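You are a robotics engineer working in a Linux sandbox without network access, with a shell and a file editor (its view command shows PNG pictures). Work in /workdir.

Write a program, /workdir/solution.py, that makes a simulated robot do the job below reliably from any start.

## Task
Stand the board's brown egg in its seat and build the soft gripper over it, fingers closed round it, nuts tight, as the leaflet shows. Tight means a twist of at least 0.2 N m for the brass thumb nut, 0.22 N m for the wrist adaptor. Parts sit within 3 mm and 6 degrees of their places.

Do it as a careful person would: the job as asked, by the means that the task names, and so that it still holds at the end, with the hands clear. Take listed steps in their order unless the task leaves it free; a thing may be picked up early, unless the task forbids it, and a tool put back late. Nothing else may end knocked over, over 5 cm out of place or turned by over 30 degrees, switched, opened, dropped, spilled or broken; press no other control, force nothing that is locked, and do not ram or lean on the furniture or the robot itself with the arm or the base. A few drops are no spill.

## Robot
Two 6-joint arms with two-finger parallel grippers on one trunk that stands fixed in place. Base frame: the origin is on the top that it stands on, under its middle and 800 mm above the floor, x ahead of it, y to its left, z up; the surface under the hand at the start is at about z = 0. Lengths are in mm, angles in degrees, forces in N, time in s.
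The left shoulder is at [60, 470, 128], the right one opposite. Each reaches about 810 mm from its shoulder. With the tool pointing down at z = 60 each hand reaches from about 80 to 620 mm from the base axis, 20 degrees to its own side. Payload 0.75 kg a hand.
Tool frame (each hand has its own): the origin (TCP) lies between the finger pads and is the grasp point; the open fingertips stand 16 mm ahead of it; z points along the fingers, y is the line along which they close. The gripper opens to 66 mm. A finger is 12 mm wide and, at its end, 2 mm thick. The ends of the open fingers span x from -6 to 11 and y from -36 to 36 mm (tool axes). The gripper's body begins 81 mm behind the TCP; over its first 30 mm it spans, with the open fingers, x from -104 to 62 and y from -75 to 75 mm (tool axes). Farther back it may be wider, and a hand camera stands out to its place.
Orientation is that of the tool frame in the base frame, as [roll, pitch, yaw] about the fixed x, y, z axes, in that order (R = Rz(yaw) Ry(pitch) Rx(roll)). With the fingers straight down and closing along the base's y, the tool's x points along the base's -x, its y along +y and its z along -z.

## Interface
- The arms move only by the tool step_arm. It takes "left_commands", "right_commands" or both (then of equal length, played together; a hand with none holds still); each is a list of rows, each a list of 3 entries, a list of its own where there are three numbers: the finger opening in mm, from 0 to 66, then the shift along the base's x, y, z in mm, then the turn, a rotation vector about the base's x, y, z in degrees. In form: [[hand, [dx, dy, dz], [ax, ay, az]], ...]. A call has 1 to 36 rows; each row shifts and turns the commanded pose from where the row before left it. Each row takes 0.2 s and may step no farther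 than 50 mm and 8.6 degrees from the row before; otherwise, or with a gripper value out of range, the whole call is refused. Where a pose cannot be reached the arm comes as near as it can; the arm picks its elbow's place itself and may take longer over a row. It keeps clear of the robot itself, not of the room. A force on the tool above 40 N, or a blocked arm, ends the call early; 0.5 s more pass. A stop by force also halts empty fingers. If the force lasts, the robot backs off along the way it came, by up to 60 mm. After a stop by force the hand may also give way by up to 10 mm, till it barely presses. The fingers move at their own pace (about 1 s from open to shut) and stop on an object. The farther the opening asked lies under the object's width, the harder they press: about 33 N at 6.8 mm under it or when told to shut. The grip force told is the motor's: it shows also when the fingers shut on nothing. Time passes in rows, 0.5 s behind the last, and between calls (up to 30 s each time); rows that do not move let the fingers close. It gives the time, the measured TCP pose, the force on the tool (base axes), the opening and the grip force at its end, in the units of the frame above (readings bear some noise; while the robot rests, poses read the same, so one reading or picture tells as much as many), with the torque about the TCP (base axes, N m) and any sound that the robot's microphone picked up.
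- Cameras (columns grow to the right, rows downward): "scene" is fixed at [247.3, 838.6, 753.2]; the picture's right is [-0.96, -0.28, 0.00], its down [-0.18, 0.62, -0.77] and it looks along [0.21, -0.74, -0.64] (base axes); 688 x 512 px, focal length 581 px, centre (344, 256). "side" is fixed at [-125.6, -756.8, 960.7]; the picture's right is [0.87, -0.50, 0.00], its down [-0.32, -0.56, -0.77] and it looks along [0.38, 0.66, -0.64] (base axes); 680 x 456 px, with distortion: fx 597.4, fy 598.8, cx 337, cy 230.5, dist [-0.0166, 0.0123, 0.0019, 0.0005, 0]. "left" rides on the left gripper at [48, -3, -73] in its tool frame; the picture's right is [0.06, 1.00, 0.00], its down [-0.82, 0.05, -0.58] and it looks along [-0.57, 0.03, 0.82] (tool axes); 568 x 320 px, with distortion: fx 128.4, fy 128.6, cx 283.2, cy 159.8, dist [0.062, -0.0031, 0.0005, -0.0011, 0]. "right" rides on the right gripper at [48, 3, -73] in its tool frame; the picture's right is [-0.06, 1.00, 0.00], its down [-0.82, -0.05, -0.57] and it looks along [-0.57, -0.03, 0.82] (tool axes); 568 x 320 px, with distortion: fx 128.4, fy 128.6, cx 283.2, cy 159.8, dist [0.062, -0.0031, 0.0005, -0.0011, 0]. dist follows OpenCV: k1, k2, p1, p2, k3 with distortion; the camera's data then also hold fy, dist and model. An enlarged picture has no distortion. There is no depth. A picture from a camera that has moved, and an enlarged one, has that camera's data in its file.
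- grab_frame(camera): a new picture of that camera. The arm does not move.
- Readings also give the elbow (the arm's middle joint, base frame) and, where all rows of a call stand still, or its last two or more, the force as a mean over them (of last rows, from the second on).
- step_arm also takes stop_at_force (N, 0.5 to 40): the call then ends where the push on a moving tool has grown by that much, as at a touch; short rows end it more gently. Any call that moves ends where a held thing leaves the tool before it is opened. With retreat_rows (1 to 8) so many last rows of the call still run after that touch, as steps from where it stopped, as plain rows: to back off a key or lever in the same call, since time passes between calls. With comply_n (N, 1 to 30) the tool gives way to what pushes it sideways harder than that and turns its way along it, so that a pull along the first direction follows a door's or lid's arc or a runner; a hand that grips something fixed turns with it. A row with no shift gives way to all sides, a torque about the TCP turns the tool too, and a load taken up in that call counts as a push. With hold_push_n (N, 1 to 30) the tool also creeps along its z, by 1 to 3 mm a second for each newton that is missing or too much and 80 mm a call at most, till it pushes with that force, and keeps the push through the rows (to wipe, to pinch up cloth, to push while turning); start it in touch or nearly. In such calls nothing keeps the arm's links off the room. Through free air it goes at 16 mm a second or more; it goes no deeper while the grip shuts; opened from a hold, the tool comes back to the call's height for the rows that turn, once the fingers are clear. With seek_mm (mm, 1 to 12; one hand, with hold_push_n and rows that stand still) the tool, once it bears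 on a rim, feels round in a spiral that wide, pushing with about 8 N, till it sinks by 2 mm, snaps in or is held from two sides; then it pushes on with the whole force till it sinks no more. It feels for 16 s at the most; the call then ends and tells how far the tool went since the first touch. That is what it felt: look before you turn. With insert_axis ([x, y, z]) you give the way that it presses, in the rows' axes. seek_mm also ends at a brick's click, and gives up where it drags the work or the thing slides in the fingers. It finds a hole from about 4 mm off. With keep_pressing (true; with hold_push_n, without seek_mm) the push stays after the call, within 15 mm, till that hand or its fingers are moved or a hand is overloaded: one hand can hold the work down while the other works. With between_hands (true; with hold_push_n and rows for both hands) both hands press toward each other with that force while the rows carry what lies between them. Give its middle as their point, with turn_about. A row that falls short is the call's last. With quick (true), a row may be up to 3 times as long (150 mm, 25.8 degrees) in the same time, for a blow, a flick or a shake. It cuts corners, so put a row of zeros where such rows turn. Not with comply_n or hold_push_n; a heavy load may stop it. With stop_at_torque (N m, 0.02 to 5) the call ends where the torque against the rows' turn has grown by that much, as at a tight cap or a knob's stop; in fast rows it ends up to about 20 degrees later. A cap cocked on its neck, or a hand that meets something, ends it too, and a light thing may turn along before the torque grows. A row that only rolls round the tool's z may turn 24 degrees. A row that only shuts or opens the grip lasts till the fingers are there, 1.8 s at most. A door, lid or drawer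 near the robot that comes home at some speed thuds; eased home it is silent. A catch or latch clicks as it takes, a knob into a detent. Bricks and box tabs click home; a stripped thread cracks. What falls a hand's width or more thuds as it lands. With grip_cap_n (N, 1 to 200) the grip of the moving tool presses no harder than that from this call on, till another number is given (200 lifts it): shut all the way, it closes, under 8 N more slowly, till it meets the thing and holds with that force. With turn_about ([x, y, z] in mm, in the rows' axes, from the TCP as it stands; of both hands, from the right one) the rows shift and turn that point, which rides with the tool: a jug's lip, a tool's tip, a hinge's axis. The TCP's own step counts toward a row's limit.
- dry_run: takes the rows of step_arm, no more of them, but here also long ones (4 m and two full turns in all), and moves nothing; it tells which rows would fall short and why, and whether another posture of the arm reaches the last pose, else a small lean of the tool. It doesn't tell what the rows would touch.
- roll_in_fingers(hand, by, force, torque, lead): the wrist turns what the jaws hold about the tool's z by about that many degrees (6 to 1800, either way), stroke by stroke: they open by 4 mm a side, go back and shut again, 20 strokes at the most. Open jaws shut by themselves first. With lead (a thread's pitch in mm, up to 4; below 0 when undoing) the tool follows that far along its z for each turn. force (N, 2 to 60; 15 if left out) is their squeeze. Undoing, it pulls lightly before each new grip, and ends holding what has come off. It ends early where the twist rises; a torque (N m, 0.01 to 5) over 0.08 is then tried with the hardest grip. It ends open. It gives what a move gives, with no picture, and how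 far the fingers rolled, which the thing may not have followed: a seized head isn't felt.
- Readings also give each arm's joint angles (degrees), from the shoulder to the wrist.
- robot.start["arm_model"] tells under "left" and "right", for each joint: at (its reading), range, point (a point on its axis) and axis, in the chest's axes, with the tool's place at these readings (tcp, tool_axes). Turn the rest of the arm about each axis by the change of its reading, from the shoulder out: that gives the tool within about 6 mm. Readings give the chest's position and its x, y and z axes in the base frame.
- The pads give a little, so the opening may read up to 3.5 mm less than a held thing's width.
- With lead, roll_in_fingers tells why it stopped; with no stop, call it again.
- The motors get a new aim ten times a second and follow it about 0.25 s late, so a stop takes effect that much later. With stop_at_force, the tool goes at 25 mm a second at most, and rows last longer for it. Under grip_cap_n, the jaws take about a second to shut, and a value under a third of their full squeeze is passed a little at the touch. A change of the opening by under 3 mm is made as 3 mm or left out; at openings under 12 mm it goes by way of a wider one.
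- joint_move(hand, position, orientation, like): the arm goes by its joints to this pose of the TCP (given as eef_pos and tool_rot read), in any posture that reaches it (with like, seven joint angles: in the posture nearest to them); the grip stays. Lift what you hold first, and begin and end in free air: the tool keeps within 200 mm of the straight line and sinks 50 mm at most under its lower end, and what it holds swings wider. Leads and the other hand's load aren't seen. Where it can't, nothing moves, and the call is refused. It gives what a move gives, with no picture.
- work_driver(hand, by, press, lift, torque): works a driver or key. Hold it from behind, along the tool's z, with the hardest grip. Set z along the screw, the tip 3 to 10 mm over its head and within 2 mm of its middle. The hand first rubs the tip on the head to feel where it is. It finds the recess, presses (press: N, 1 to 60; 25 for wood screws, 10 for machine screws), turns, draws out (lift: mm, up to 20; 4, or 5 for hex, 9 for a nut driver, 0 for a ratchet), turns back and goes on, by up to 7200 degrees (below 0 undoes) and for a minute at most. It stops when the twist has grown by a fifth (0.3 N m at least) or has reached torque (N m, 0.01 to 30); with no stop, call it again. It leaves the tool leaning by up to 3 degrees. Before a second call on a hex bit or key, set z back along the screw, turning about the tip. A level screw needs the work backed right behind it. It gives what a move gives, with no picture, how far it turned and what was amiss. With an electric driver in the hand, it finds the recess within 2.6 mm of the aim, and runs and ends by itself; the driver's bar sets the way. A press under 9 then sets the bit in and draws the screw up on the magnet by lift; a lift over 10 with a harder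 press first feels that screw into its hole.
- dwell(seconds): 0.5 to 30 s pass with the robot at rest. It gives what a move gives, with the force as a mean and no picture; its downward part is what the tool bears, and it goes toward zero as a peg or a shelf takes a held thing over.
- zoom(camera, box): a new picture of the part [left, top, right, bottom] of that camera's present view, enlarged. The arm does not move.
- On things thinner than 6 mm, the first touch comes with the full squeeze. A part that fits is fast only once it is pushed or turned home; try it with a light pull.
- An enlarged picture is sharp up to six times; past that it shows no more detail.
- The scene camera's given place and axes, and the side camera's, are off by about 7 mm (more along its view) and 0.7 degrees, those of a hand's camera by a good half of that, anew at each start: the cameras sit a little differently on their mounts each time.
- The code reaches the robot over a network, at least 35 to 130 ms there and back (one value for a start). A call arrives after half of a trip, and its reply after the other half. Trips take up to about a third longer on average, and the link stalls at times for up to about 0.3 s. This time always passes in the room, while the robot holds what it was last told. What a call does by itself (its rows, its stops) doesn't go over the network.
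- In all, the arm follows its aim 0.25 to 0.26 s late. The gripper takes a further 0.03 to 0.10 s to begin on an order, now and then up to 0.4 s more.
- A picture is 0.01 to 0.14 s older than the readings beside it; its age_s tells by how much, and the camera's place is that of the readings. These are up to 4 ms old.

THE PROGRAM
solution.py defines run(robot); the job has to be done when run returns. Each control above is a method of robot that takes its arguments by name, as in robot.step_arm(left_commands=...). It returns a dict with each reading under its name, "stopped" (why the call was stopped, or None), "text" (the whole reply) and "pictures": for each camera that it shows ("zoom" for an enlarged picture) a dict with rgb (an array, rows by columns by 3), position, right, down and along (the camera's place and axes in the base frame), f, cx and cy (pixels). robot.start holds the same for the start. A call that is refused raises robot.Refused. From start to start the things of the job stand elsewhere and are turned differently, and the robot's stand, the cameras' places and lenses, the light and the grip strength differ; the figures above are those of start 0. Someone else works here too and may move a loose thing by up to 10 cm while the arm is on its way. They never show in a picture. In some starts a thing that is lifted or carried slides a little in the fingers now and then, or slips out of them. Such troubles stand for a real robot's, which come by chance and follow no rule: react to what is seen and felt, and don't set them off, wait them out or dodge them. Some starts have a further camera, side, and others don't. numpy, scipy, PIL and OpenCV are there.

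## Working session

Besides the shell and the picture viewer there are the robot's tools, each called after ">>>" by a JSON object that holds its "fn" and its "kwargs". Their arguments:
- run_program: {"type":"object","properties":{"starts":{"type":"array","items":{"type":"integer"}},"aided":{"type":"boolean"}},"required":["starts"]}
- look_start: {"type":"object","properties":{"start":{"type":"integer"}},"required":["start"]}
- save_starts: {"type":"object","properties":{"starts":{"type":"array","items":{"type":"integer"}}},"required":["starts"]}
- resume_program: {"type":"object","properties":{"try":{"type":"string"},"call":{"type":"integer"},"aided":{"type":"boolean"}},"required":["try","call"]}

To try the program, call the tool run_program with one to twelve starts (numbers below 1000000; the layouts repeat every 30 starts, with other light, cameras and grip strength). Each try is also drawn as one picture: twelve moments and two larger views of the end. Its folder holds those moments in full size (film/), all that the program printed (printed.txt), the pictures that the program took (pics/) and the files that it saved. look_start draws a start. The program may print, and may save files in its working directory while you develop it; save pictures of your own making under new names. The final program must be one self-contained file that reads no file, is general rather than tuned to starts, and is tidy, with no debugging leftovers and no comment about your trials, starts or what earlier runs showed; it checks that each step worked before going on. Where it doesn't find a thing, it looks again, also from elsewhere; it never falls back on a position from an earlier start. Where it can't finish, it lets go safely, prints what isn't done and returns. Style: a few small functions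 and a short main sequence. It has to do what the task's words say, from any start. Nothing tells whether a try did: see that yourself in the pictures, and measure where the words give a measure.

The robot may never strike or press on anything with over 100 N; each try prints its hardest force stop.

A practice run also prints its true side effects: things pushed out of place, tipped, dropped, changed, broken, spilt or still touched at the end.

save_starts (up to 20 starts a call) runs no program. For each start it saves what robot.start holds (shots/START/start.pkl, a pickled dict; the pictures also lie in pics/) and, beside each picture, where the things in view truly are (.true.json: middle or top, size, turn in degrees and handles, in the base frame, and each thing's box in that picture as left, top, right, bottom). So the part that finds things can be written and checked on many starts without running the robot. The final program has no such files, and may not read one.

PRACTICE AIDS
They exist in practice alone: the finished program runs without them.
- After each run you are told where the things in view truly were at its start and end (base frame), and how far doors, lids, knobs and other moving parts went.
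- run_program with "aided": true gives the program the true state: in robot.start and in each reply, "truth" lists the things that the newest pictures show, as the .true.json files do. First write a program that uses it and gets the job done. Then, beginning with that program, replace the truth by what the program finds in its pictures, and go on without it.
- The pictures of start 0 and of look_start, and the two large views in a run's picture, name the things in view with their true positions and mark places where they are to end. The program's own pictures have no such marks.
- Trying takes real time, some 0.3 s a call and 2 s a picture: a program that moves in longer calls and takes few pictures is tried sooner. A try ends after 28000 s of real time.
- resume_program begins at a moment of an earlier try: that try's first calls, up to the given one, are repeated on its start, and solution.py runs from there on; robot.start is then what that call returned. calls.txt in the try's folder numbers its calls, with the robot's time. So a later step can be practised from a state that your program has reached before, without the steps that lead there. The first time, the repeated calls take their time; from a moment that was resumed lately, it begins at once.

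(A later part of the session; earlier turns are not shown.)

```bash
cd /workdir; cat src/h_parts.py; cat dev/hooks.py dev/r_job.py dev/config.py dev/sum.sh
```

```text
# ------------------------------------------------------------------------------------------- loose parts

PINCH = np.array([4.1, 0, 15.25])
ANY_WAY = swing(Z, directions(48))
FACE_UP = combine(swing(Z, np.r_[[Z], np.c_[arc(.4, 0, 288, step=72), np.ones(5)]]), about(Z, np.arange(0, 120, 12)))
FALLEN = combine(combine(about(Z, np.arange(0, 360, 15)), about(Y, [75, 90, 105])), about(Z, [0, 90, 180, 270]))
ROUND, THREEFOLD, ALL_ROUND = about(Z, np.arange(0, 360, 15)), about(Z, [0, 120, 240]), np.arange(-180, 180, 10)


def pinches(points, leans, depth=4, spins=(0,), cost=0):
    """Tool poses that close along y on these points, leaning from straight above, each with a cost."""
    tools, costs = [], []
    for rank, point in enumerate(points):
        for lean in leans:
            past = depth * max(abs(np.sin(np.radians(lean))), .25)
            tools.append(about(Z, spins) @ pose((0, 180 - lean, 0), point) @ pose(at=past * Z - PINCH))
            costs += [cost + .6 * rank] * len(spins)
    return [(np.vstack(tools), np.array(costs))]


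class Kind:
    """What parts of one kind look like, and how they can be held.

    They are spotted as patches of a tint. A token is what tells their two ends apart. A part that is less than
    caught mm from its place stays there when it is let go.
    """

    def __init__(self, name, shape, count, tint, patch, width, squeeze, grips, caught, symmetry=ROUND, poses=None,
                 token=None, soft=False):
        self.name, self.shape, self.count, self.tint, self.patch = name, shape, count, tint, patch
        self.width, self.squeeze, self.caught, self.symmetry = width, squeeze, caught, symmetry
        self.token, self.soft, self.round, self.gape, self.ajar = token, soft, len(symmetry) > 3, width + 11, width + 5
        self.grips, self.costs = map(np.concatenate, zip(*grips))
        self.waist, self.size = .46 * min(shape.points[:, 2].max(), 33), 30 if shape is FINGER else shape.radius
        self.poses = (ANY_WAY if self.round else FACE_UP) @ pose(at=-shape.middle) if poses is None else poses

    def doubt(self, shift, turn):
        return loose(self.shape.middle, shift, np.broadcast_to(turn, 3) * (1, 1, not self.round))

    def girth(self, grip):
        """The width on which a grip closes."""
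        if self.shape is not FINGER:
            return self.width
        return 8 if move(grip, PINCH)[2] > 16 else abs(grip[:2, 1]) @ (21.4, 27)


KINDS = {kind.name: kind for kind in [
    Kind('palm', PALM, 1, 'white', 32, 18, 200, pinches([19 * Z], range(-45, 46, 15), spins=range(0, 120, 15)), 10,
         THREEFOLD),
    Kind('manifold', MANIFOLD, 1, 'white', 22, 22, 200, pinches([(32, 0, 6), (32, 0, 8)], range(-40, 41, 10)), 7,
         THREEFOLD),
    Kind('egg', EGG, 2, 'shell', 24, 43, 14, pinches([26 * Z], [*ALL_ROUND, 75, 85], 5), 3, token=EGG),
    Kind('seat', SEAT, 1, 'black', 19, 36, 10, pinches(np.outer((20, 23, 16), Z), [*ALL_ROUND, 65, 75]), 5,
         token=SEAT_FOOT, soft=True),
    Kind('adaptor', ADAPTOR, 1, 'metal', 21, 42, 22, pinches(np.outer((13, 22), Z), ALL_ROUND), 9.5),
    Kind('coupling', COUPLING, 1, 'blue', 9, 16, 200, pinches(np.outer((19, 21), Z), ALL_ROUND, 3.5), 7),
    Kind('nut', NUT, 3, 'brass', 12, 25.5, 32, pinches(np.outer((10, 11.5, 8.5), Z), ALL_ROUND, 3.5), 9.5),
    Kind('ring', RING, 3, 'blue', 8, 16, 12, pinches(np.outer((5, 6.5, 7.5), Z), ALL_ROUND, 3), 11,
         np.r_[ROUND, ROUND @ pivot(5 * Z, about(X, 180))], soft=True),
    Kind('finger', FINGER, 3, 'brass', 8, 27, 200, pinches([7 * Z], range(-70, 71, 10), spins=(0, 90, 180, 270))
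         + pinches([24 * Z], range(-60, 61, 10), spins=range(0, 360, 15), cost=4), 14, pose()[None],
         FALLEN @ along(Z, -25), soft=True)]}


class Part(Thing):
    def __init__(self, cell, kind, T):
        super().__init__(kind.shape, inv(cell.board.world()) @ T, cell.board)
        self.kind, self.placed, self.sure = kind, False, False
        cell.parts.append(cell.belief.reset(self, kind.doubt(3, 5)))

    def centre(self):
        return move(self.world(), self.shape.middle)

    def drift(self, scale):
        """A held part may slide or turn between the fingers. A fitted one has only a little play."""
        if not isinstance(self.parent, Arm):
            return self.kind.doubt(*scale * np.array((.1, .1) if self.placed else (.8, 1.5)))
        keep = np.diag([1, 1, 1, 1, 1, not self.kind.round]) * scale
        return keep @ loose(inv(self.local) @ pose(at=PINCH), (1.2, .2, 1.2), (2, 4, 2)) @ keep


def ground(points):
    """The height of board, mat or table under points in the board's frame."""
    return np.select([within(BOARD_EDGE, points), within(FOAM_EDGE, points)], [0, -8], -23)


def spots_near(cell, centre, reach, step):
    """Points on the ground round a point, as far as things may lie."""
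    spots = grid(rect(-320, 320, -420, 420), step)
    spots[:, 2] = ground(spots)
    spots = move(cell.board.world(), spots)
    return spots[norm((spots - centre)[:, :2], axis=1) < reach]


def proposals(kind, views, spots):
    """The places, best first, where the views show patches of a kind's tint and size."""
    centres = spots + min(kind.patch, kind.shape.middle[2]) * Z
    shown = [view.shows(spots + 14 * Z) for view in views]
    scores = sum(seen * view.patches(kind.tint, centres, kind.patch) for view, seen in zip(views, shown))
    scores = scores / (np.sum(shown, 0) + .4)
    while scores.max() > .1:
        best = centres[scores.argmax()]
        yield best
        scores[norm(centres - best, axis=1) < 1.8 * kind.patch] = 0


def best_views(views, centre, count=3):
    """The few views that show a point best, from different sides."""
    probes, chosen = centre + 6 * directions(9), []
    views = [(view, view.shows(probes).mean()) for view in views]
    for _ in range(count):
        worth = [seen * scale_of([view], centre) ** .5 * min([40] + [
            angle(view.pose[:3, 3] - centre, other.pose[:3, 3] - centre) for other in chosen]) for view, seen in views]
        if max(worth) > .1:
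            chosen.append(views[np.argmax(worth)][0])
    return chosen


def candidates(cell, kind, views, spots, count):
    """Fits of a kind in the likeliest places, best first."""
    views, found = [cell.refresh(view) for view in views], []
    for centre in islice(proposals(kind, views, spots), count):
        chosen = best_views(views, centre)
        if chosen:
            found.append(identify(kind.shape, kind.poses, centre, chosen))
    return sorted(found, key=lambda item: -item[0])


def search(cell, views, spots):
    """Adds the parts that are still unaccounted for, as far as these views show them."""
    for kind in KINDS.values():
        missing = kind.count - sum(part.kind is kind for part in cell.parts)
        refuted, found = [place for other, place in cell.refuted if other is kind], []
        for evidence, fit, _ in candidates(cell, kind, views, spots, (missing + 3 + len(refuted[-3:])) * (missing > 0)):
            centre = move(fit.pose, kind.shape.middle)
            found.append((evidence * .4 ** sum(norm(centre - place) < 12 for place in refuted), centre, fit.pose))
        for evidence, centre, T in sorted(found, key=lambda item: -item[0]):
            apart = all(norm(centre - part.centre()) > .6 * (kind.patch + part.kind.patch) for part in cell.parts)
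            if missing and evidence > .8 and apart:
                Part(cell, kind, T)
                missing -= 1


def end_for_end(kind, T):
    return T @ pivot(kind.shape.middle, about(X, 180))


def endwise(part, views):
    """How much better the views agree with a part as it is believed to lie than with the same part end for end."""
    kind, total = part.kind, 0
    if kind.token is None:
        return np.inf
    for view in views:
        for sign, T in ((1, part.world()), (-1, end_for_end(kind, part.world()))):
            T = refine(kind.shape, T, kind.doubt(2, 2), [view], part).pose
            fit = refine(kind.token, T, kind.doubt(.3, .3), [view], part, (1.5, 1))
            total += sign * (fit.score - .5) * fit.seen
    return total


def strike_off(cell, part):
    cell.parts.remove(part)
    cell.refuted.append((part.kind, part.centre()))


def confirm(cell, part):
    """Looks at a loose part closely from two sides, or more if its ends look alike. If it isn't there, it is struck off."""
    kind, T, centre, views = part.kind, part.world(), part.centre(), []
    strike_off(cell, part)
    for _ in range(2):
        views.append(cell.examine(centre, kind.size + 18, views))
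    spots, rivals = spots_near(cell, centre, 15 + kind.patch, 2), [kind] + [
        other for other in KINDS.values() if other is not kind and other.tint == kind.tint == 'blue']
    found = [(item, rival) for rival in rivals for item in candidates(cell, rival, views, spots, 2)]
    found.append((identify(kind.shape, pose(at=-centre) @ np.array([T, end_for_end(kind, T)]), centre, views), kind))
    (_, fit, likeness), rival = max(found, key=lambda pair: pair[0][0])
    if rival is not kind or fit.score < .52 or likeness < .3:
        raise Setback(f'the {kind.name} is not where it was seen')
    cell.refuted.pop()
    part.parent, part.local = cell.board, inv(cell.board.world()) @ fit.pose
    cell.parts.append(cell.belief.reset(part, kind.doubt(1.5, 2.5)))
    while len(views) < 5 and abs(endwise(part, views)) < 8:
        views.append(cell.examine(centre, kind.size + 18, views, [part]))
    if endwise(part, views) < 0:
        part.local = end_for_end(kind, part.local)
    cell.observe(part, views[-1])
    part.sure = True


# ---- development aids
import pickle, os, time as _time
def overlay(view, items, scale=1, colour=(0,255,0)):
    im = cv2.resize(view.rgb, None, fx=scale, fy=scale, interpolation=cv2.INTER_CUBIC)
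    for k,(shape, T, owner) in enumerate(items):
        uv = np.round((view.marks(shape, T, owner).pixels + .5) * scale - .5).astype(int)
        im[uv[:,1].clip(0,im.shape[0]-1), uv[:,0].clip(0,im.shape[1]-1)] = colour[k] if isinstance(colour,list) else colour
    return im
class Fake:
    def __init__(s, start): s.start = start
import sys, io
_G = globals()
class _P(pickle.Pickler):
    def persistent_id(s, o):
        if isinstance(o, Shape):
            for k, v in _G.items():
                if v is o and k.isupper(): return k
        if type(o).__name__ == 'Kind':
            return 'KIND:' + o.name
        if o is _G.get('_ROBOT', _P): return 'ROBOT'
class _U(pickle.Unpickler):
    def persistent_load(s, k):
        if k.startswith('KIND:'): return KINDS[k[5:]]
        return _G.get('_ROBOT') if k == 'ROBOT' else _G[k]
    def find_class(s, m, n):
        if m == 'SOL': return _G[n]
        return super().find_class(m, n)
def _vget(s):
    d = dict(s.__dict__); d['image'] = None; d['maps'] = {}; d['rgb'] = cv2.imencode('.png', s.rgb)[1]; return d
def _vset(s, d):
    s.__dict__.update(d); s.rgb = cv2.imdecode(s.rgb, 1); s.image = cv2.GaussianBlur(np.sqrt(s.rgb.astype(np.float32) + 4) * 16, (0, 0), .8)
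View.__getstate__, View.__setstate__ = _vget, _vset
import types
_M = sys.modules['SOL'] = types.ModuleType('SOL')
for _k, _v in list(_G.items()):
    if isinstance(_v, type) and _v.__module__ in (View.__module__, 'SOL') and not _k.startswith('_'):
        setattr(_M, _k, _v)
for _v in list(vars(_M).values()):
    if isinstance(_v, type): _v.__module__ = 'SOL'
def save(obj, name):
    with open(name, 'wb') as f: _P(f).dump(obj)
def load(name):
    with open(name, 'rb') as f: return _U(f).load()
np.set_printoptions(suppress=True, linewidth=190, precision=1)
_LOG = []
def log(*a):
    if not _LOG: _LOG.append(open('log.txt', 'a'))
    _LOG[0].write(' '.join(map(str, a)) + '\n'); _LOG[0].flush()
WALL = {}; _T0 = _time.time()
class Spy:
    """Counts calls and keeps the last reply."""
    def __init__(s, robot, n=0): s.r, s.n, s.start, s.Refused, s.last, s.time = robot, n, robot.start, robot.Refused, None, 0
    def __getattr__(s, k):
        def call(**kw):
            t = _time.time(); r = getattr(s.r, k)(**kw); w = WALL.setdefault(k, [0, 0, 0]); w[0] += 1; w[1] += _time.time() - t; w[2] += r.get('time', s.time) - (s.time or r.get('time', 0)); s.n += 1; s.last = r; s.time = r.get('time', s.time)
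            return r
        return call
_send = Arm.send
def _spied_send(s, path, *a, **k):
    q0 = s.q.copy(); r = _send(s, path, *a, **k); goal = np.reshape(path, (-1, 6))[-1]
    if r or abs(goal - s.q).max() > 4.5 or _G.get('VERBOSE', 0) > 2:
        log('   send', s.robot.n, s.name, len(np.reshape(path, (-1, 6))), 'rows from', q0, 'to', goal, 'miss', s.q - goal, 'F', s.force, r, s.robot.last['text'][:400].replace('\n', ' | ') if abs(goal - s.q).max() > 5 else '')
    return r
Arm.send = _spied_send
def shot(view, things, tag=''):
    im = overlay(view, [(t.shape, t.world(), t) for t in things], colour=[(255,0,255)] * (len(things) - 1) + [(0,255,0)])
    n = _G['_ROBOT'].n
    os.makedirs('o', exist_ok=True); cv2.imwrite('o/%04d_%s.jpg' % (n, tag), im[..., ::-1])
_observe = Cell.observe
_FITS = []
def _spied_observe(s, thing, view, least=.5, pushes=(0,)):
    d = np.sqrt(np.diag(s.belief.doubt(thing, view.camera)).clip(0)); del _FITS[:]
    r = _observe(s, thing, view, least, pushes)
    if _G.get('_ROBOT') is not None:
        name = thing.kind.name if hasattr(thing, 'kind') else 'stand' if thing is s.stand else 'board' if thing is s.board else 'station' if thing is s.station else 'jaws'
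        minor = name in ('station', 'jaws'); loosepart = hasattr(thing, 'kind') and not thing.placed
        if (_FITS or loosepart) and (_G.get('VERBOSE', 0) > minor or not r and not minor):
            log('   see', s.robot.n, view.camera.name, name, r, ' / '.join('score %.2f seen %d sur %.0f' % (f.score, f.seen, surprise(f, D)) for f, D in _FITS), 'step', _FITS and _FITS[-1][0].step, 'doubt', d)
        if _FITS and not minor and (name not in ('stand', 'board') and loosepart or r is False or len(_FITS) > 1 and r) or _G.get('VERBOSE', 0) > 1 and name == 'station':
            shot(view, [t for t in s.things() if t is not thing and name != 'station' and _G.get('VERBOSE')] + [thing], name + ('' if r else '_NO' if r is False else '_hid'))
    return r
Cell.observe = _spied_observe
_track = track
def track(shape, start, doubt, *a, **k):
    _FITS.append((_track(shape, start, doubt, *a, **k), doubt)); return _FITS[-1][0]
_endwise = endwise
def endwise(part, views):
    r = _endwise(part, views)
    if np.isfinite(r) and _G.get('_ROBOT') is not None: log('    endwise', part.kind.name, len(views), '%.1f' % r)
    return r
_identify = identify
def identify(shape, poses, centre, views, *a):
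    r = _identify(shape, poses, centre, views, *a)
    if _G.get('_CONFIRMING'):
        log('    identify', [k.name for k in KINDS.values() if k.shape is shape], len(poses), 'evidence %.1f score %.2f like %.2f' % (r[0], r[1].score, r[2]), 'at', move(inv(CELL.board.world()) @ r[1].pose, shape.middle), 'tilt %.0f' % angle(r[1].pose[:3, 2], Z))
        _CONFIRMING[:] = [views, _CONFIRMING[1] + [(r, shape)]]
    return r
_confirm = confirm
def confirm(cell, part):
    _G['_CONFIRMING'] = [[], []]
    try: return _confirm(cell, part)
    finally:
        views, found = _G.pop('_CONFIRMING')
        if found:
            (_, f, _), shape = max(found, key=lambda x: x[0][0]); os.makedirs('o', exist_ok=True)
            for i, v in enumerate(views):
                cv2.imwrite('o/%04d_confirm%d_%s.jpg' % (cell.robot.n, i, part.kind.name), overlay(v, [(shape, part.world() if part.sure else f.pose, part)])[..., ::-1])
            save((cell, (part, views)), 'cf_%d.pkl' % cell.robot.n)
def _wrap(name, show=None):
    f = _G[name]
    def g(*a, **k):
        r = _G['_ROBOT']; n, t = r.n, _time.process_time()
        part = [x.kind.name for x in a if isinstance(x, Part)]
        try: out = f(*a, **k)
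        except Setback as e:
            log(name, *part, 'calls %d-%d' % (n, r.n), 'SETBACK', e)
            if isinstance(a[0], Cell) and not os.path.exists('ck_%d.pkl' % r.n): save((a[0], None), 'ck_%d.pkl' % r.n)
            raise
        log(name, *part, 'calls %d-%d t %.0f cpu %.1f' % (n, r.n, r.time, _time.process_time() - t), show(out, *a) if show else '')
        return out
    _G[name] = g
def _where(c, p): return '%s tilt %.0f' % (move(inv(c.board.world()), p.centre()), angle(p.world()[:3, 2], Z))
def spy_on():
    _wrap('confirm', lambda o, c, p: _where(c, p))
    _wrap('easiest', lambda o, c, p, w: '%s %s %s theta %.0f tilt %.0f rest %s' % (o[3].kind.name, _where(c, o[3]), o[0].name, angle(o[1][:3, 2], -Z), angle((o[3].world() @ o[1])[:3, 2], -Z), None if o[2] is w else twist(o[2].way[-1])))
    for n in ('put_down', 'insert', 'slide', 'nestle', 'screw', 'inspect', 'unload', 'recover', 'draw_out'): _wrap(n)
    _wrap('pick', lambda o, c, p, a, g: 'back %d width %.1f off %s' % (o, a.width, twist(p.local @ g)))
    _wrap('bring'); _wrap('release')
    _wrap('look_round', lambda o, c, *a: '; '.join(p.kind.name + ' ' + _where(c, p) for p in c.parts[3:] if not p.placed))
def checkpoint(c, extra=None):
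    save((c, extra), 'ck_%d.pkl' % c.robot.n); log('CHECKPOINT', c.robot.n, 't %.0f wall %.0f cpu %.0f' % (c.robot.time, _time.time() - _T0, _time.process_time()), {k: [round(x) for x in v] for k, v in WALL.items()})
def start(robot):
    """A fresh cell, or the one named in dev/resume.txt."""
    path = open('/workdir/dev/resume.txt').read().split()
    robot = _G['_ROBOT'] = Spy(robot); spy_on()
    if 'pictures' in robot.start and robot.start.get('time', 1) == 0:
        c = _G['CELL'] = Cell(robot); begin(c); checkpoint(c); return c, None
    robot.n = int(path[1]); c, extra = load('/workdir/runs/%s/ck_%s.pkl' % tuple(path))
    c.begun = True; _G['CELL'] = c
    for p in c.parts:
        if not isinstance(p.shape, Squashed): p.shape = p.kind.shape
    return c, extra
def state(arm, goal=None, tag=''):
    e = twist(inv(goal) @ arm.world() @ arm.load.local) if goal is not None else twist(arm.world())
    log('   ', tag, arm.robot.n, 'err', e, 'F', arm.force, 'T', arm.torque.round(2).tolist(), 'w %.1f' % arm.width, arm.robot.last.get('stopped'))
def first(c, name): return [p for p in c.parts if p.kind.name == name and not p.placed]

_snap = Cell.snap
def _spied_snap(s, camera, centre=None, radius=None):
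    v = _snap(s, camera, centre, radius)
    if _G.get('RECORD') is not None:
        RECORD.append(dict(n=s.robot.n, camera=camera.name, view=v, q=[a.q.copy() for a in s.arms], width=[a.width for a in s.arms], whole=centre is None))
    return v
Cell.snap = _spied_snap

_press = Arm.push
def _spied_press(s, axis, force, *a, **k):
    before, t = s.world(), s.robot.time
    r = _press(s, axis, force, *a, **k); seek = k; L = s.robot.last
    log('    press', s.robot.n, force, seek, 'went', (s.world() - before)[:3, 3], 'err', twist(inv(_G['GOAL']) @ s.load.world()) if s.load and 'GOAL' in _G else '', 'F', s.force, 'mean', L.get(s.name + '_mean force'), 'w %.1f t %.1f' % (s.width, s.robot.time - t), (r or '')[17:110])
    return r
Arm.push = _spied_press
_align = align
def align(cell, arm, site, *a, **k):
    n = cell.robot.n; _align(cell, arm, site, *a, **k); _G['GOAL'] = site.world()[-1]
    log('    align %d-%d' % (n, cell.robot.n), arm.error(arm.load.local, site.world()[-2]), 'doubt', np.sqrt(np.diag(cell.belief.doubt(arm.load, site.base)).clip(0)))
_watch, _fit = watch, fit
def watch(cell, arm, site, camera=None):
    r = _watch(cell, arm, site, camera)
    if arm.load.kind.name == 'finger': log('    watch', cell.robot.n, camera and camera.name, r, arm.error(arm.load.local, site.world()[-1]), 'F', arm.force, 'stand', twist(cell.stand.local))
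    return r
_holds, _inspect = Site.holds, inspect
def _spied_holds(s, part):
    r = _holds(s, part)
    if norm(s.gap(part)) < 25 and _G.get('_ROBOT') is not None: log('    holds', _G['_ROBOT'].n, r, 'short %.1f' % s.shortfall(part), 'misfit %.1f mm %.1f deg' % s.misfit(part))
    return r
Site.holds = _spied_holds
def inspect(cell, part, site):
    try: return _inspect(cell, part, site)
    finally: log('    misfit %.1f mm %.1f deg' % site.misfit(part), twist(inv(site.matching(part).world()[-1]) @ part.world()), 'doubt', np.sqrt(np.diag(cell.belief.doubt(part, part.parent)).clip(0)), 'stand', twist(cell.stand.local)[[0, 1, 5]], 'board', twist(cell.board.local)[[0, 1, 5]])
def fit(cell, name, base, way, *a, **k):
    count = _G.setdefault('COUNT', {}); count[name] = count.get(name, 0) + 1
    done = [p for p in cell.parts if p.placed and p.kind.name == name]
    if name in _G.get('SKIP', ()): return
    if len(done) >= count[name]:
        return min(done, key=lambda p: norm((inv(base.world()) @ p.world())[:2, 3] - way[-1][:2, 3]))
    log('FIT', name, count[name]); r = _fit(cell, name, base, way, *a, **k); checkpoint(cell); return r
def report(c, part, base, goal):
    e = twist(inv(base.world() @ goal) @ part.world())
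    log('  REPORT', part.kind.name, e[:3], 'tilt %.1f' % angle((base.world() @ goal)[:3, 2], part.world()[:3, 2]), 'turn', e[3:], 'doubt', np.sqrt(np.diag(c.belief.doubt(part, base)).clip(0)))
def view_from(c, folder, k):
    import json, glob
    f = glob.glob('/workdir/runs/%s/pics/%03d_*.png' % (folder, k))[0]
    p = json.load(open(f[:-3] + 'json')); p['rgb'] = cv2.imread(f)[..., ::-1].copy(); v = View(p)
    best = None
    for arm in c.arms:
        q = joint_angles(arm.shoulder, arm.side, v.told @ inv(arm.camera.mounts[0]))
        if arm.name in p.get('camera', p.get('of', 'left')): arm.q = q; return c.stamp(v, arm.camera)

_enter = enter
def enter(arm, site, *a, **k):
    start, axis = site.world()[-2], site.axis()
    c0 = arm.correct; trail = []
    def spy(*a, **k):
        r = c0(*a, **k); e = twist(inv(start) @ arm.load.world()); trail.append('%.1f,%.1f,%.1f|%.0f' % (*e[:3], arm.bearing(axis))); return r
    arm.correct = spy
    try: r = _enter(arm, site, *a, **k)
    finally: del arm.correct
    log('    enter', r, '  '.join(trail)); return r

_wind, _tighten, _best = wind, tighten, best_stroke
_TRAIL = []
def _tq(arm, S):
    e = (inv(S) @ arm.world() @ pose(at=PINCH))[:3, 3]
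    return '[%.1f,%.1f,%.1f F%.0f,%.0f,%.0f T%.2f/%.2f w%.1f]' % (*e, *arm.force, -arm.torque @ arm.reading[:3, 2], arm.torque[2], arm.width)
def wind(arm, held, axis, *a, **k):
    c = _G['CELL']; S = c.board.world() @ _G['HOME'] if 'HOME' in _G else axis
    t0 = _tq(arm, axis); r = _wind(arm, held, axis, *a, **k); e = inv(axis) @ arm.world() @ held
    log('    wind', arm.robot.n, 't %.0f' % arm.robot.time, t0, '->', _tq(arm, axis), 'tilt %.1f' % angle(e[:3, 2], Z), 'stand', twist(c.stand.local)[[0, 1, 5]], 'h %.1f' % (inv(c.stand.world()) @ axis)[2, 3], (r or '')[17:70]); return r
def tighten(arm, axis, *a, **k):
    s0 = arm.send; trail = []
    def spy(*a, **k):
        r = s0(*a, **k); trail.append(_tq(arm, axis)); return r
    arm.send = spy
    try: r = _tighten(arm, axis, *a, **k)
    finally: del arm.send
    log('    tighten', arm.robot.n, r, ' '.join(trail)); return r
def best_stroke(cell, arm, part):
    r = _best(cell, arm, part); log('    stroke', arm.name, 'worth %.1f lean %.0f angle %.0f' % (r[0], angle(r[1][0, :3, 2], -Z) if len(r[1]) else 0, STEP * (len(r[1]) - 1))); return r
def last_view(c, folder, arm):
    """The enlarged picture that was taken nearest to where the arm stands."""
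    import json, glob
    at = (arm.reading @ arm.camera.mounts[0])[:3, 3]
    f = min(glob.glob('/workdir/runs/%s/pics/*zoom.json' % folder), key=lambda f: norm(json.load(open(f))['position'] - at))
    p = json.load(open(f)); p['rgb'] = cv2.imread(f[:-4] + 'png')[..., ::-1].copy()
    return c.stamp(View(p), arm.camera)
VERBOSE = 1; TRIES = 3; SKIP = (); LIMIT = 9999
START = int(''.join(ch for ch in os.getcwd().split('/')[-1].replace('mock', 'start').split('start')[-1].split('_')[0] if ch.isdigit()) or 0)
exec(open('/workdir/dev/config.py').read())
class TimeUp(BaseException): pass
_print = print
def print(*a): log('PRINT', _G['_ROBOT'].n, *a)
_fit2 = fit
def fit(cell, name, base, *a, **k):
    if base is None: return
    try: return _fit2(cell, name, base, *a, **k)
    except Setback as e:
        log('FAILED', e)
        if name == 'palm': raise
_play = Arm.play
def _limited(s, *a, **k):
    if s.robot.time > _G.setdefault('T0', s.robot.time) + LIMIT: raise TimeUp
    r = _play(s, *a, **k)
    if r and 'seek_mm' not in k and 'stop_at_torque' not in k: log('   STOP', s.robot.n, r[:200])
    return r
Arm.play = _limited
def run(robot):
    try:
        c, _ = start(robot); build(c)
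    except TimeUp: log('TIME UP')
    except Setback as e: log('ENDED', e)
    except Exception:
        import traceback; log('CRASH', traceback.format_exc())
    checkpoint(CELL)
LIMIT = 1400
if START in (61, 63, 76, 85): SKIP = ('finger', 'ring', 'manifold', 'adaptor', 'coupling')
elif START in (62, 69, 73, 79): SKIP = ('nut',)
else: SKIP = ('nut', 'seat', 'egg')
KINDS['egg'].squeeze = {61: 14, 63: 18, 76: 24, 85: 33, 62: 18, 69: 24, 73: 14, 79: 200}.get(START, 14)
KINDS['ring'].squeeze = {62: 5, 65: 5, 69: 8, 70: 8, 73: 12, 79: 12, 80: 20, 88: 20}.get(START, 12)
for d in /workdir/runs/$1*; do echo "== $(basename $d)"; grep -E "^(FIT|PRINT|FAILED|ENDED|TIME|CRASH|   STOP)" $d/log.txt | sed 's/Once more: //; s/^FIT //; s/^PRINT/!/' | cut -c1-110 | tr '\n' ';'; echo; grep CHECKPOINT $d/log.txt | tail -1; done
```

```bash
cd /workdir; sh dev/sum.sh 043; cat src/b_shapes.py | sed -n 120,237p
```

```text
== 043_start61
seat 1;egg 1;palm 1;nut 1;! 548 the fingers missed the nut.;nut 2;! 784 the fingers missed the nut.;! 920 the fingers missed the nut.;nut 3;TIME UP;
CHECKPOINT 1105 t 1400 wall 2814 cpu 177 {'step_arm': [849, 1987, 1385], 'grab_frame': [82, 74, 0], 'zoom': [174, 149, 0]}
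== 043_start62
seat 1;egg 1;palm 1;finger 1;! 291 the finger lies wrongly in the fingers.;! 441 the finger does not sit right.;finger 2;finger 3;ring 1;! 815 the ring is not where it was.;ring 2;! 948 the ring is not where it was seen.;! 958 no hand gets at the ring.;! 962 no hand gets at the ring.;FAILED the ring is not fitted;ring 3;! 966 no hand gets at the ring.;! 970 no hand gets at the ring.;! 974 no hand gets at the ring.;FAILED the ring is not fitted;manifold 1;adaptor 1;coupling 1;TIME UP;
CHECKPOINT 1289 t 1406 wall 3142 cpu 282 {'step_arm': [878, 1839, 1392], 'grab_frame': [120, 138, 0], 'zoom': [291, 377, 0]}
== 043_start63
seat 1;! 60 the left arm has no free way.;egg 1;palm 1;nut 1;! 407 the fingers missed the nut.;! 423 no hand gets at the nut.;nut 2;! 781 the fingers missed the nut.;! 797 the nut is not where it was seen.;! 801 no hand gets at the nut.;FAILED the nut is not fitted;nut 3;! 805 no hand gets at the nut.;! 809 no hand gets at the nut.;! 813 no hand gets at the nut.;FAILED the nut is not fitted;
CHECKPOINT 817 t 950 wall 2451 cpu 240 {'step_arm': [575, 1452, 935], 'grab_frame': [93, 146, 0], 'zoom': [149, 147, 0]}
== 043_start65
palm 1;finger 1;finger 2;finger 3;ring 1;! 621 the ring does not go home.;! 633 there is no room for the ring.;! 642 there is no room for the ring.;FAILED there is no room for the ring;ring 2;! 797 the ring does not go home.;! 832 there is no room for the ring.;! 841 there is no room for the ring.;FAILED there is no room for the ring;ring 3;manifold 1;! 943 the right arm has no free way.;! 971 the right arm has no free way.;! 981 the right arm has no free way.;FAILED the manifold is not fitted;adaptor 1;coupling 1;! 1161 no hand gets at the coupling.;! 1165 no hand gets at the coupling.;! 1169 no hand gets at the coupling.;FAILED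 the coupling is not fitted;
CHECKPOINT 1173 t 1222 wall 3032 cpu 258 {'step_arm': [815, 1893, 1207], 'grab_frame': [99, 104, 0], 'zoom': [259, 307, 0]}
== 043_start69
seat 1;egg 1;palm 1;finger 1;finger 2;! 433 the finger does not sit right.;finger 3;ring 1;! 728 the ring does not go home.;! 739 there is no room for the ring.;! 747 there is no room for the ring.;FAILED there is no room for the ring;ring 2;! 772 the fingers missed the ring.;! 781 there is no room for the ring.;! 790 there is no room for the ring.;FAILED there is no room for the ring;ring 3;manifold 1;adaptor 1;! 944 the right arm has no free way.;! 953 the right arm has no free way.;! 962 the right arm has no free way.;FAILED the right arm has no free way;
CHECKPOINT 971 t 994 wall 2635 cpu 240 {'step_arm': [647, 1500, 977], 'grab_frame': [104, 114, 0], 'zoom': [220, 288, 0]}
== 043_start70
palm 1;! 148 the palm does not go home.;finger 1;   STOP 299 stopped in row 1 (right hand): the force on the tool passed its limit at 46 N (the readings are fr;! 299 the right hand met something.;! 338 the finger has slipped.;   STOP 345 stopped in row 1 (right hand): the arm was blocked; the commanded pose is now the measured one;! 345 the right hand met something.;FAILED the finger is not fitted;finger 2;! 381 the finger is not where it was.;! 392 the finger is not where it was seen.;! 400 the finger is not where it was.;FAILED the finger is not fitted;finger 3;! 410 the finger is not where it was seen.;! 420 the finger is not where it was seen.;! 480 the finger is not where it was seen.;FAILED the finger is not fitted;manifold 1;! 490 the manifold is not where it was seen.;adaptor 1;! 612 the adaptor is not where it was seen.;! 638 the adaptor is not where it was seen.;coupling 1;! 873 the coupling does not sit right.;TIME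 UP;
CHECKPOINT 899 t 1400 wall 2995 cpu 438 {'step_arm': [570, 1522, 1386], 'grab_frame': [143, 194, 0], 'zoom': [186, 279, 0]}
== 043_start73
seat 1;egg 1;palm 1;finger 1;finger 2;finger 3;ring 1;! 646 the ring has slipped.;! 740 the ring has slipped.;! 885 the ring does not go home.;FAILED the ring is not fitted;ring 2;! 1019 the ring does not go home.;! 1030 there is no room for the ring.;! 1039 there is no room for the ring.;FAILED there is no room for the ring;ring 3;! 1051 the ring is not where it was.;! 1084 the fingers missed the ring.;! 1100 no hand gets at the ring.;FAILED the ring is not fitted;manifold 1;! 1190 the manifold does not sit right.;! 1235 the manifold does not sit right.;! 1333 the manifold does not sit right.;FAILED the manifold is not fitted;adaptor 1;! 1343 the adaptor is not where it was seen.;! 1364 the adaptor is not where it was seen.;TIME UP;
CHECKPOINT 1388 t 1402 wall 3303 cpu 298 {'step_arm': [920, 2080, 1387], 'grab_frame': [159, 140, 0], 'zoom': [309, 335, 0]}
== 043_start76
seat 1;egg 1;! 176 the egg does not sit right.;! 185 no hand gets at the egg.;! 189 no hand gets at the egg.;FAILED the egg is not fitted;palm 1;! 216 the palm has slipped.;! 269 no palm is to be seen.;! 323 no palm is to be seen.;FAILED the palm is not fitted;ENDED the palm is not fitted;
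CHECKPOINT 327 t 459 wall 1251 cpu 178 {'step_arm': [162, 439, 444], 'grab_frame': [78, 106, 0], 'zoom': [87, 88, 0]}
== 043_start79
seat 1;egg 1;! 186 the egg does not sit right.;! 195 no hand gets at the egg.;! 199 no hand gets at the egg.;FAILED the egg is not fitted;palm 1;finger 1;finger 2;finger 3;ring 1;! 934 the ring does not go home.;! 946 there is no room for the ring.;! 954 there is no room for the ring.;FAILED there is no room for the ring;ring 2;! 965 the ring is not where it was.;! 1074 the ring does not sit right.;! 1161 the ring does not sit right.;FAILED the ring is not fitted;ring 3;manifold 1;TIME UP;
CHECKPOINT 1357 t 1402 wall 3304 cpu 302 {'step_arm': [953, 2034, 1387], 'grab_frame': [115, 110, 0], 'zoom': [289, 394, 0]}
== 043_start80
palm 1;finger 1;finger 2;finger 3;! 381 the finger lies wrongly in the fingers.;ring 1;ring 2;ring 3;! 972 the ring does not go home.;! 1121 the ring does not go home.;! 1252 the ring does not go home.;FAILED the ring is not fitted;manifold 1;TIME UP;
CHECKPOINT 1338 t 1401 wall 3265 cpu 253 {'step_arm': [971, 2108, 1385], 'grab_frame': [94, 81, 0], 'zoom': [273, 359, 0]}
== 043_start85
seat 1;egg 1;palm 1;nut 1;   STOP 365 stopped in row 1 (right hand): the held thing left the tool; the commanded pose is now the measure;! 365 the right hand met something.;! 375 the nut is not where it was seen.;! 571 the nut does not go home.;FAILED the nut is not fitted;nut 2;! 747 the nut does not go home.;! 955 the nut does not go home.;! 1147 the nut does not go home.;FAILED the nut is not fitted;nut 3;TIME UP;
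CHECKPOINT 1196 t 1400 wall 2991 cpu 366 {'step_arm': [901, 1722, 1385], 'grab_frame': [126, 203, 0], 'zoom': [169, 172, 0]}
== 043_start88
palm 1;finger 1;finger 2;! 398 the finger does not go into its slot.;! 438 the finger is not where it was seen.;finger 3;! 665 no hand gets at the finger.;! 669 no hand gets at the finger.;! 673 no hand gets at the finger.;FAILED the finger is not fitted;ring 1;ring 2;! 803 the ring lies wrongly in the fingers.;! 949 the ring does not go home.;! 1119 the ring does not go home.;FAILED the ring is not fitted;manifold 1;! 1218 the manifold does not sit right.;adaptor 1;TIME UP;
CHECKPOINT 1364 t 1402 wall 3162 cpu 277 {'step_arm': [931, 1884, 1388], 'grab_frame': [127, 120, 0], 'zoom': [306, 374, 0]}

    def __init__(self, shape, across, share):
        vars(self).update(vars(shape))
        self.press = np.eye(3) - (1 - share) * np.outer(across, across)

    def outline(self, eye):
        undo = np.linalg.inv(self.press)
        points, normals, lengths = super().outline(undo @ eye)
        return points @ self.press, unit(normals @ undo), lengths


class Ovoid(Shape):
    """One smooth body of revolution, whose contour is traced evenly from any side."""

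    def outline(self, eye):
        normals = move(swing(Z, eye - self.middle) @ about(Z, np.arange(0, 360, 2.5)), X)
        for _ in range(3):
            radius, z = (np.interp(normals[:, 2], self.rounds[:, 5], self.rounds[:, k]) for k in (2, 3))
            points = np.c_[radius[:, None] * unit(normals[:, :2]), z]
            normals = unit(np.cross(np.cross(eye - points, normals), eye - points))
        return points, normals, norm(points - np.roll(points, 1, 0), axis=1)


POSTS = thrice([(70, 0)])
RACK_SLOTS = [(100, y) for y in (-256, -200, -144)]
SPARE_EGG = (-61, 358)
BOARD_EDGE, FOAM_EDGE, EGG_REST = rect(-115, 144.5, -300, 300), rect(-122, 298, -307, 404), (-80.3, 258)


def add_board(shape):
    """The board with its rack, egg rest and mat. The origin lies on the board, under the middle of the stand."""
    shape.plate(BOARD_EDGE, -8, 0).plate(FOAM_EDGE, -23, -8).plate(rect(120, 126, -285, -115), 0, 122, 'metal')
    shape.circle(23, 14, (1, 1), EGG_REST).hole(19, 14, 1, EGG_REST)
    for a in range(0, 360, 60):
        shape.block(np.r_[arc(23, a, a + 60), arc(21, a, a + 60, step=60)] + EGG_REST, 0, 14, 'metal')
    ends = [-285] + [y + side for _, y in RACK_SLOTS for side in (-11.25, 11.25)] + [-115]
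    for a, b in zip(ends[::2], ends[1::2]):
        shape.plate(rect(74, 120, a, b), 116, 122, 'metal')
    return shape


def add_stand(shape):
    foot = np.vstack([arc(18, 0, 345, post, 15) for post in POSTS] + [arc(56, 0, 345, step=15)])
    shape.plate(foot[ConvexHull(foot).vertices], 0, 12, 'metal').pin(4.8, 12, 22, 'metal')
    for post in POSTS:
        shape.rod(8, 12, 152, 'metal', post).pin(4, 152, 174, 'metal', post)
    return shape


def egg_shape():
    a = np.linspace(.01, np.pi - .01, 120)
    up = -np.cos(a)
    profile = np.c_[21.5 * np.sin(a) * (1 - .09 * up - .02 * up * up), 28.5 * (1 + up)]
    return Ovoid(9).lathe(profile, 'shell', rims=()).done()


def palm_shape():
    shape, tine = Shape(1.5), np.array([(32, -16), (56, -16), (56, -10.5), (52, -6.5), (28.8, -6.5)])
    fork = turned(np.vstack([tine, tine[::-1] * (1, -1)]), 60)
    shape.rim(thrice(np.vstack([arc(12, -90, 90, (70, 0), 20), arc(35.8, 19.6, 33.4), fork,
                                arc(35.8, 86.6, 100.4)])), 0, 8).block(arc(28.8), 0, 8, 'white')
    for a, post in zip((0, 120, 240), POSTS):
        shape.block(turned([*arc(12, -90, 90, (70, 0), 45), (0, 12), (0, -12)], a), 0, 8, 'white')
        shape.hole(4.6, 8, 1, post)
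        for side in (1, -1):
            shape.block(turned(np.r_[tine[1:4], [(15, -6.5), (15, -16)]] * (1, side), a + 60), 0, 8, 'white')
    return shape.rod(9, 8, 32, 'white').pin(4, 32, 58).done(6)


def manifold_shape():
    shape = Shape(1.5).block(arc(22), 0, 12, 'white').hole(4.8, 12, 1)
    shape.rim(thrice(np.vstack([arc(11, -90, 90, (40, 0), 20), arc(22, 30, 90, step=15)])), 0, 12)
    for a in (0, 120, 240):
        shape.block(turned([*arc(11, -90, 90, (40, 0), 45), (0, 11), (0, -11)], a), 0, 12, 'white')
        shape.hole(5.1, 12, 1, turned((40, 0), a))
    return shape.done()


def finger_shape():
    """The head, barb and flange of a bellows finger. The bellows hang below and curl toward -x."""
    shape = Shape().plate(rect(-10.7, 10.7, -13.5, 13.5), 0, 16, 'white').pin(4, 16, 35, 'brass', taper=(1.5, 3))
    shape.plate(rect(-10.3, 10.3, -9.7, 9.7), -17, -9.5, 'white').block(rect(-10, 10, -6, 6), -9.5, 0)
    spine = [(0, -17), (0, -40), (-2, -63), (-6, -86), (-12, -107)]
    for ends in zip(spine, spine[1:]):
        shape.solid([(x + dx, y, z) for x, z in ends for dx in (-9, 10) for y in (-10, 10)], 'white')
    return shape.done(8)


@lru_cache(64)
def jaws_shape(opening):
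    """The two fingers of a hand in the tool frame, with the parts of the hand that its camera sees."""
    shape = Shape()
    for side in (1, -1):
        def place(*points):
            return (np.array(points, float) + (0, opening / 2, 0)) * (1, side, 1)
        near, far, heel, back, root = place((9.03, -.1, 15.25), (-.81, -.1, 15.25), (9.03, 1.6, 15.25),
                                            (21.01, 27.74, -44), (-26.32, 7.11, -55))
        shape.line(near, far, (0, -side, 1)).line(near, heel, (1, 0, 1))
        shape.line(heel, back, (1, side, .5)).line(far, root, (-1, -side, 0))
        shape.solid([near, far, heel, far + heel - near, back, root, *place((22, 5.5, -44), (-26, 23, -55))],
                    'black')
        shape.solid(place(*[(x, y, z) for x, z in arc(10.8, 0, 345, (17.83, -51.81), 15) for y in (6, 45)]))
        shape.solid(place(*[(x, y, z) for x in (-26, 20) for y in (7, 45) for z in (-50, -80)]))
    return shape.block(rect(-60, 25, -90, 90), -90, -70).done()


BOARD, STAND = add_board(Shape(3)).done(), add_stand(Shape(2)).done()
STATION = add_stand(add_board(Shape(4))).done()
EGG, PALM, MANIFOLD, FINGER = egg_shape(), palm_shape(), manifold_shape(), finger_shape()
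SEAT = Shape().rod(17.9, 0, 27.9, 'black').hole(16.5, 27.9, 1).hole(5.2, 0, -1).done()
SEAT_FOOT = Shape().block(arc(17.9), 0, 27.9).hole(5.2, 0, -1).done()
NUT = Shape(.7).rod(7.95, .2, 5.3, 'brass').rod(12.7, 5.3, 14.8, 'brass').hole(4.45, 14.8, 1).hole(4.45, .2, -1).done()
RING = Shape(.5).rod(8, .3, 9.7, 'blue').hole(4.35, 9.7, 1).hole(4.35, .3, -1).done()
ADAPTOR = Shape().rod(21, .3, 17.5, 'metal').rod(20.2, 17.5, 29.8, 'metal', rims=(-1,)).rod(6.85, 29.8, 32.7, 'brass')
ADAPTOR = ADAPTOR.pin(3.45, 32.7, 44.7, 'brass', taper=(1, 2)).hole(4.4, .3, -1).done(16)
COUPLING = Shape(.6).rod(7.4, .3, 13.7, 'metal').rod(7.9, 13.7, 25.6, 'blue').hole(4.65, .3, -1).done(18)
```

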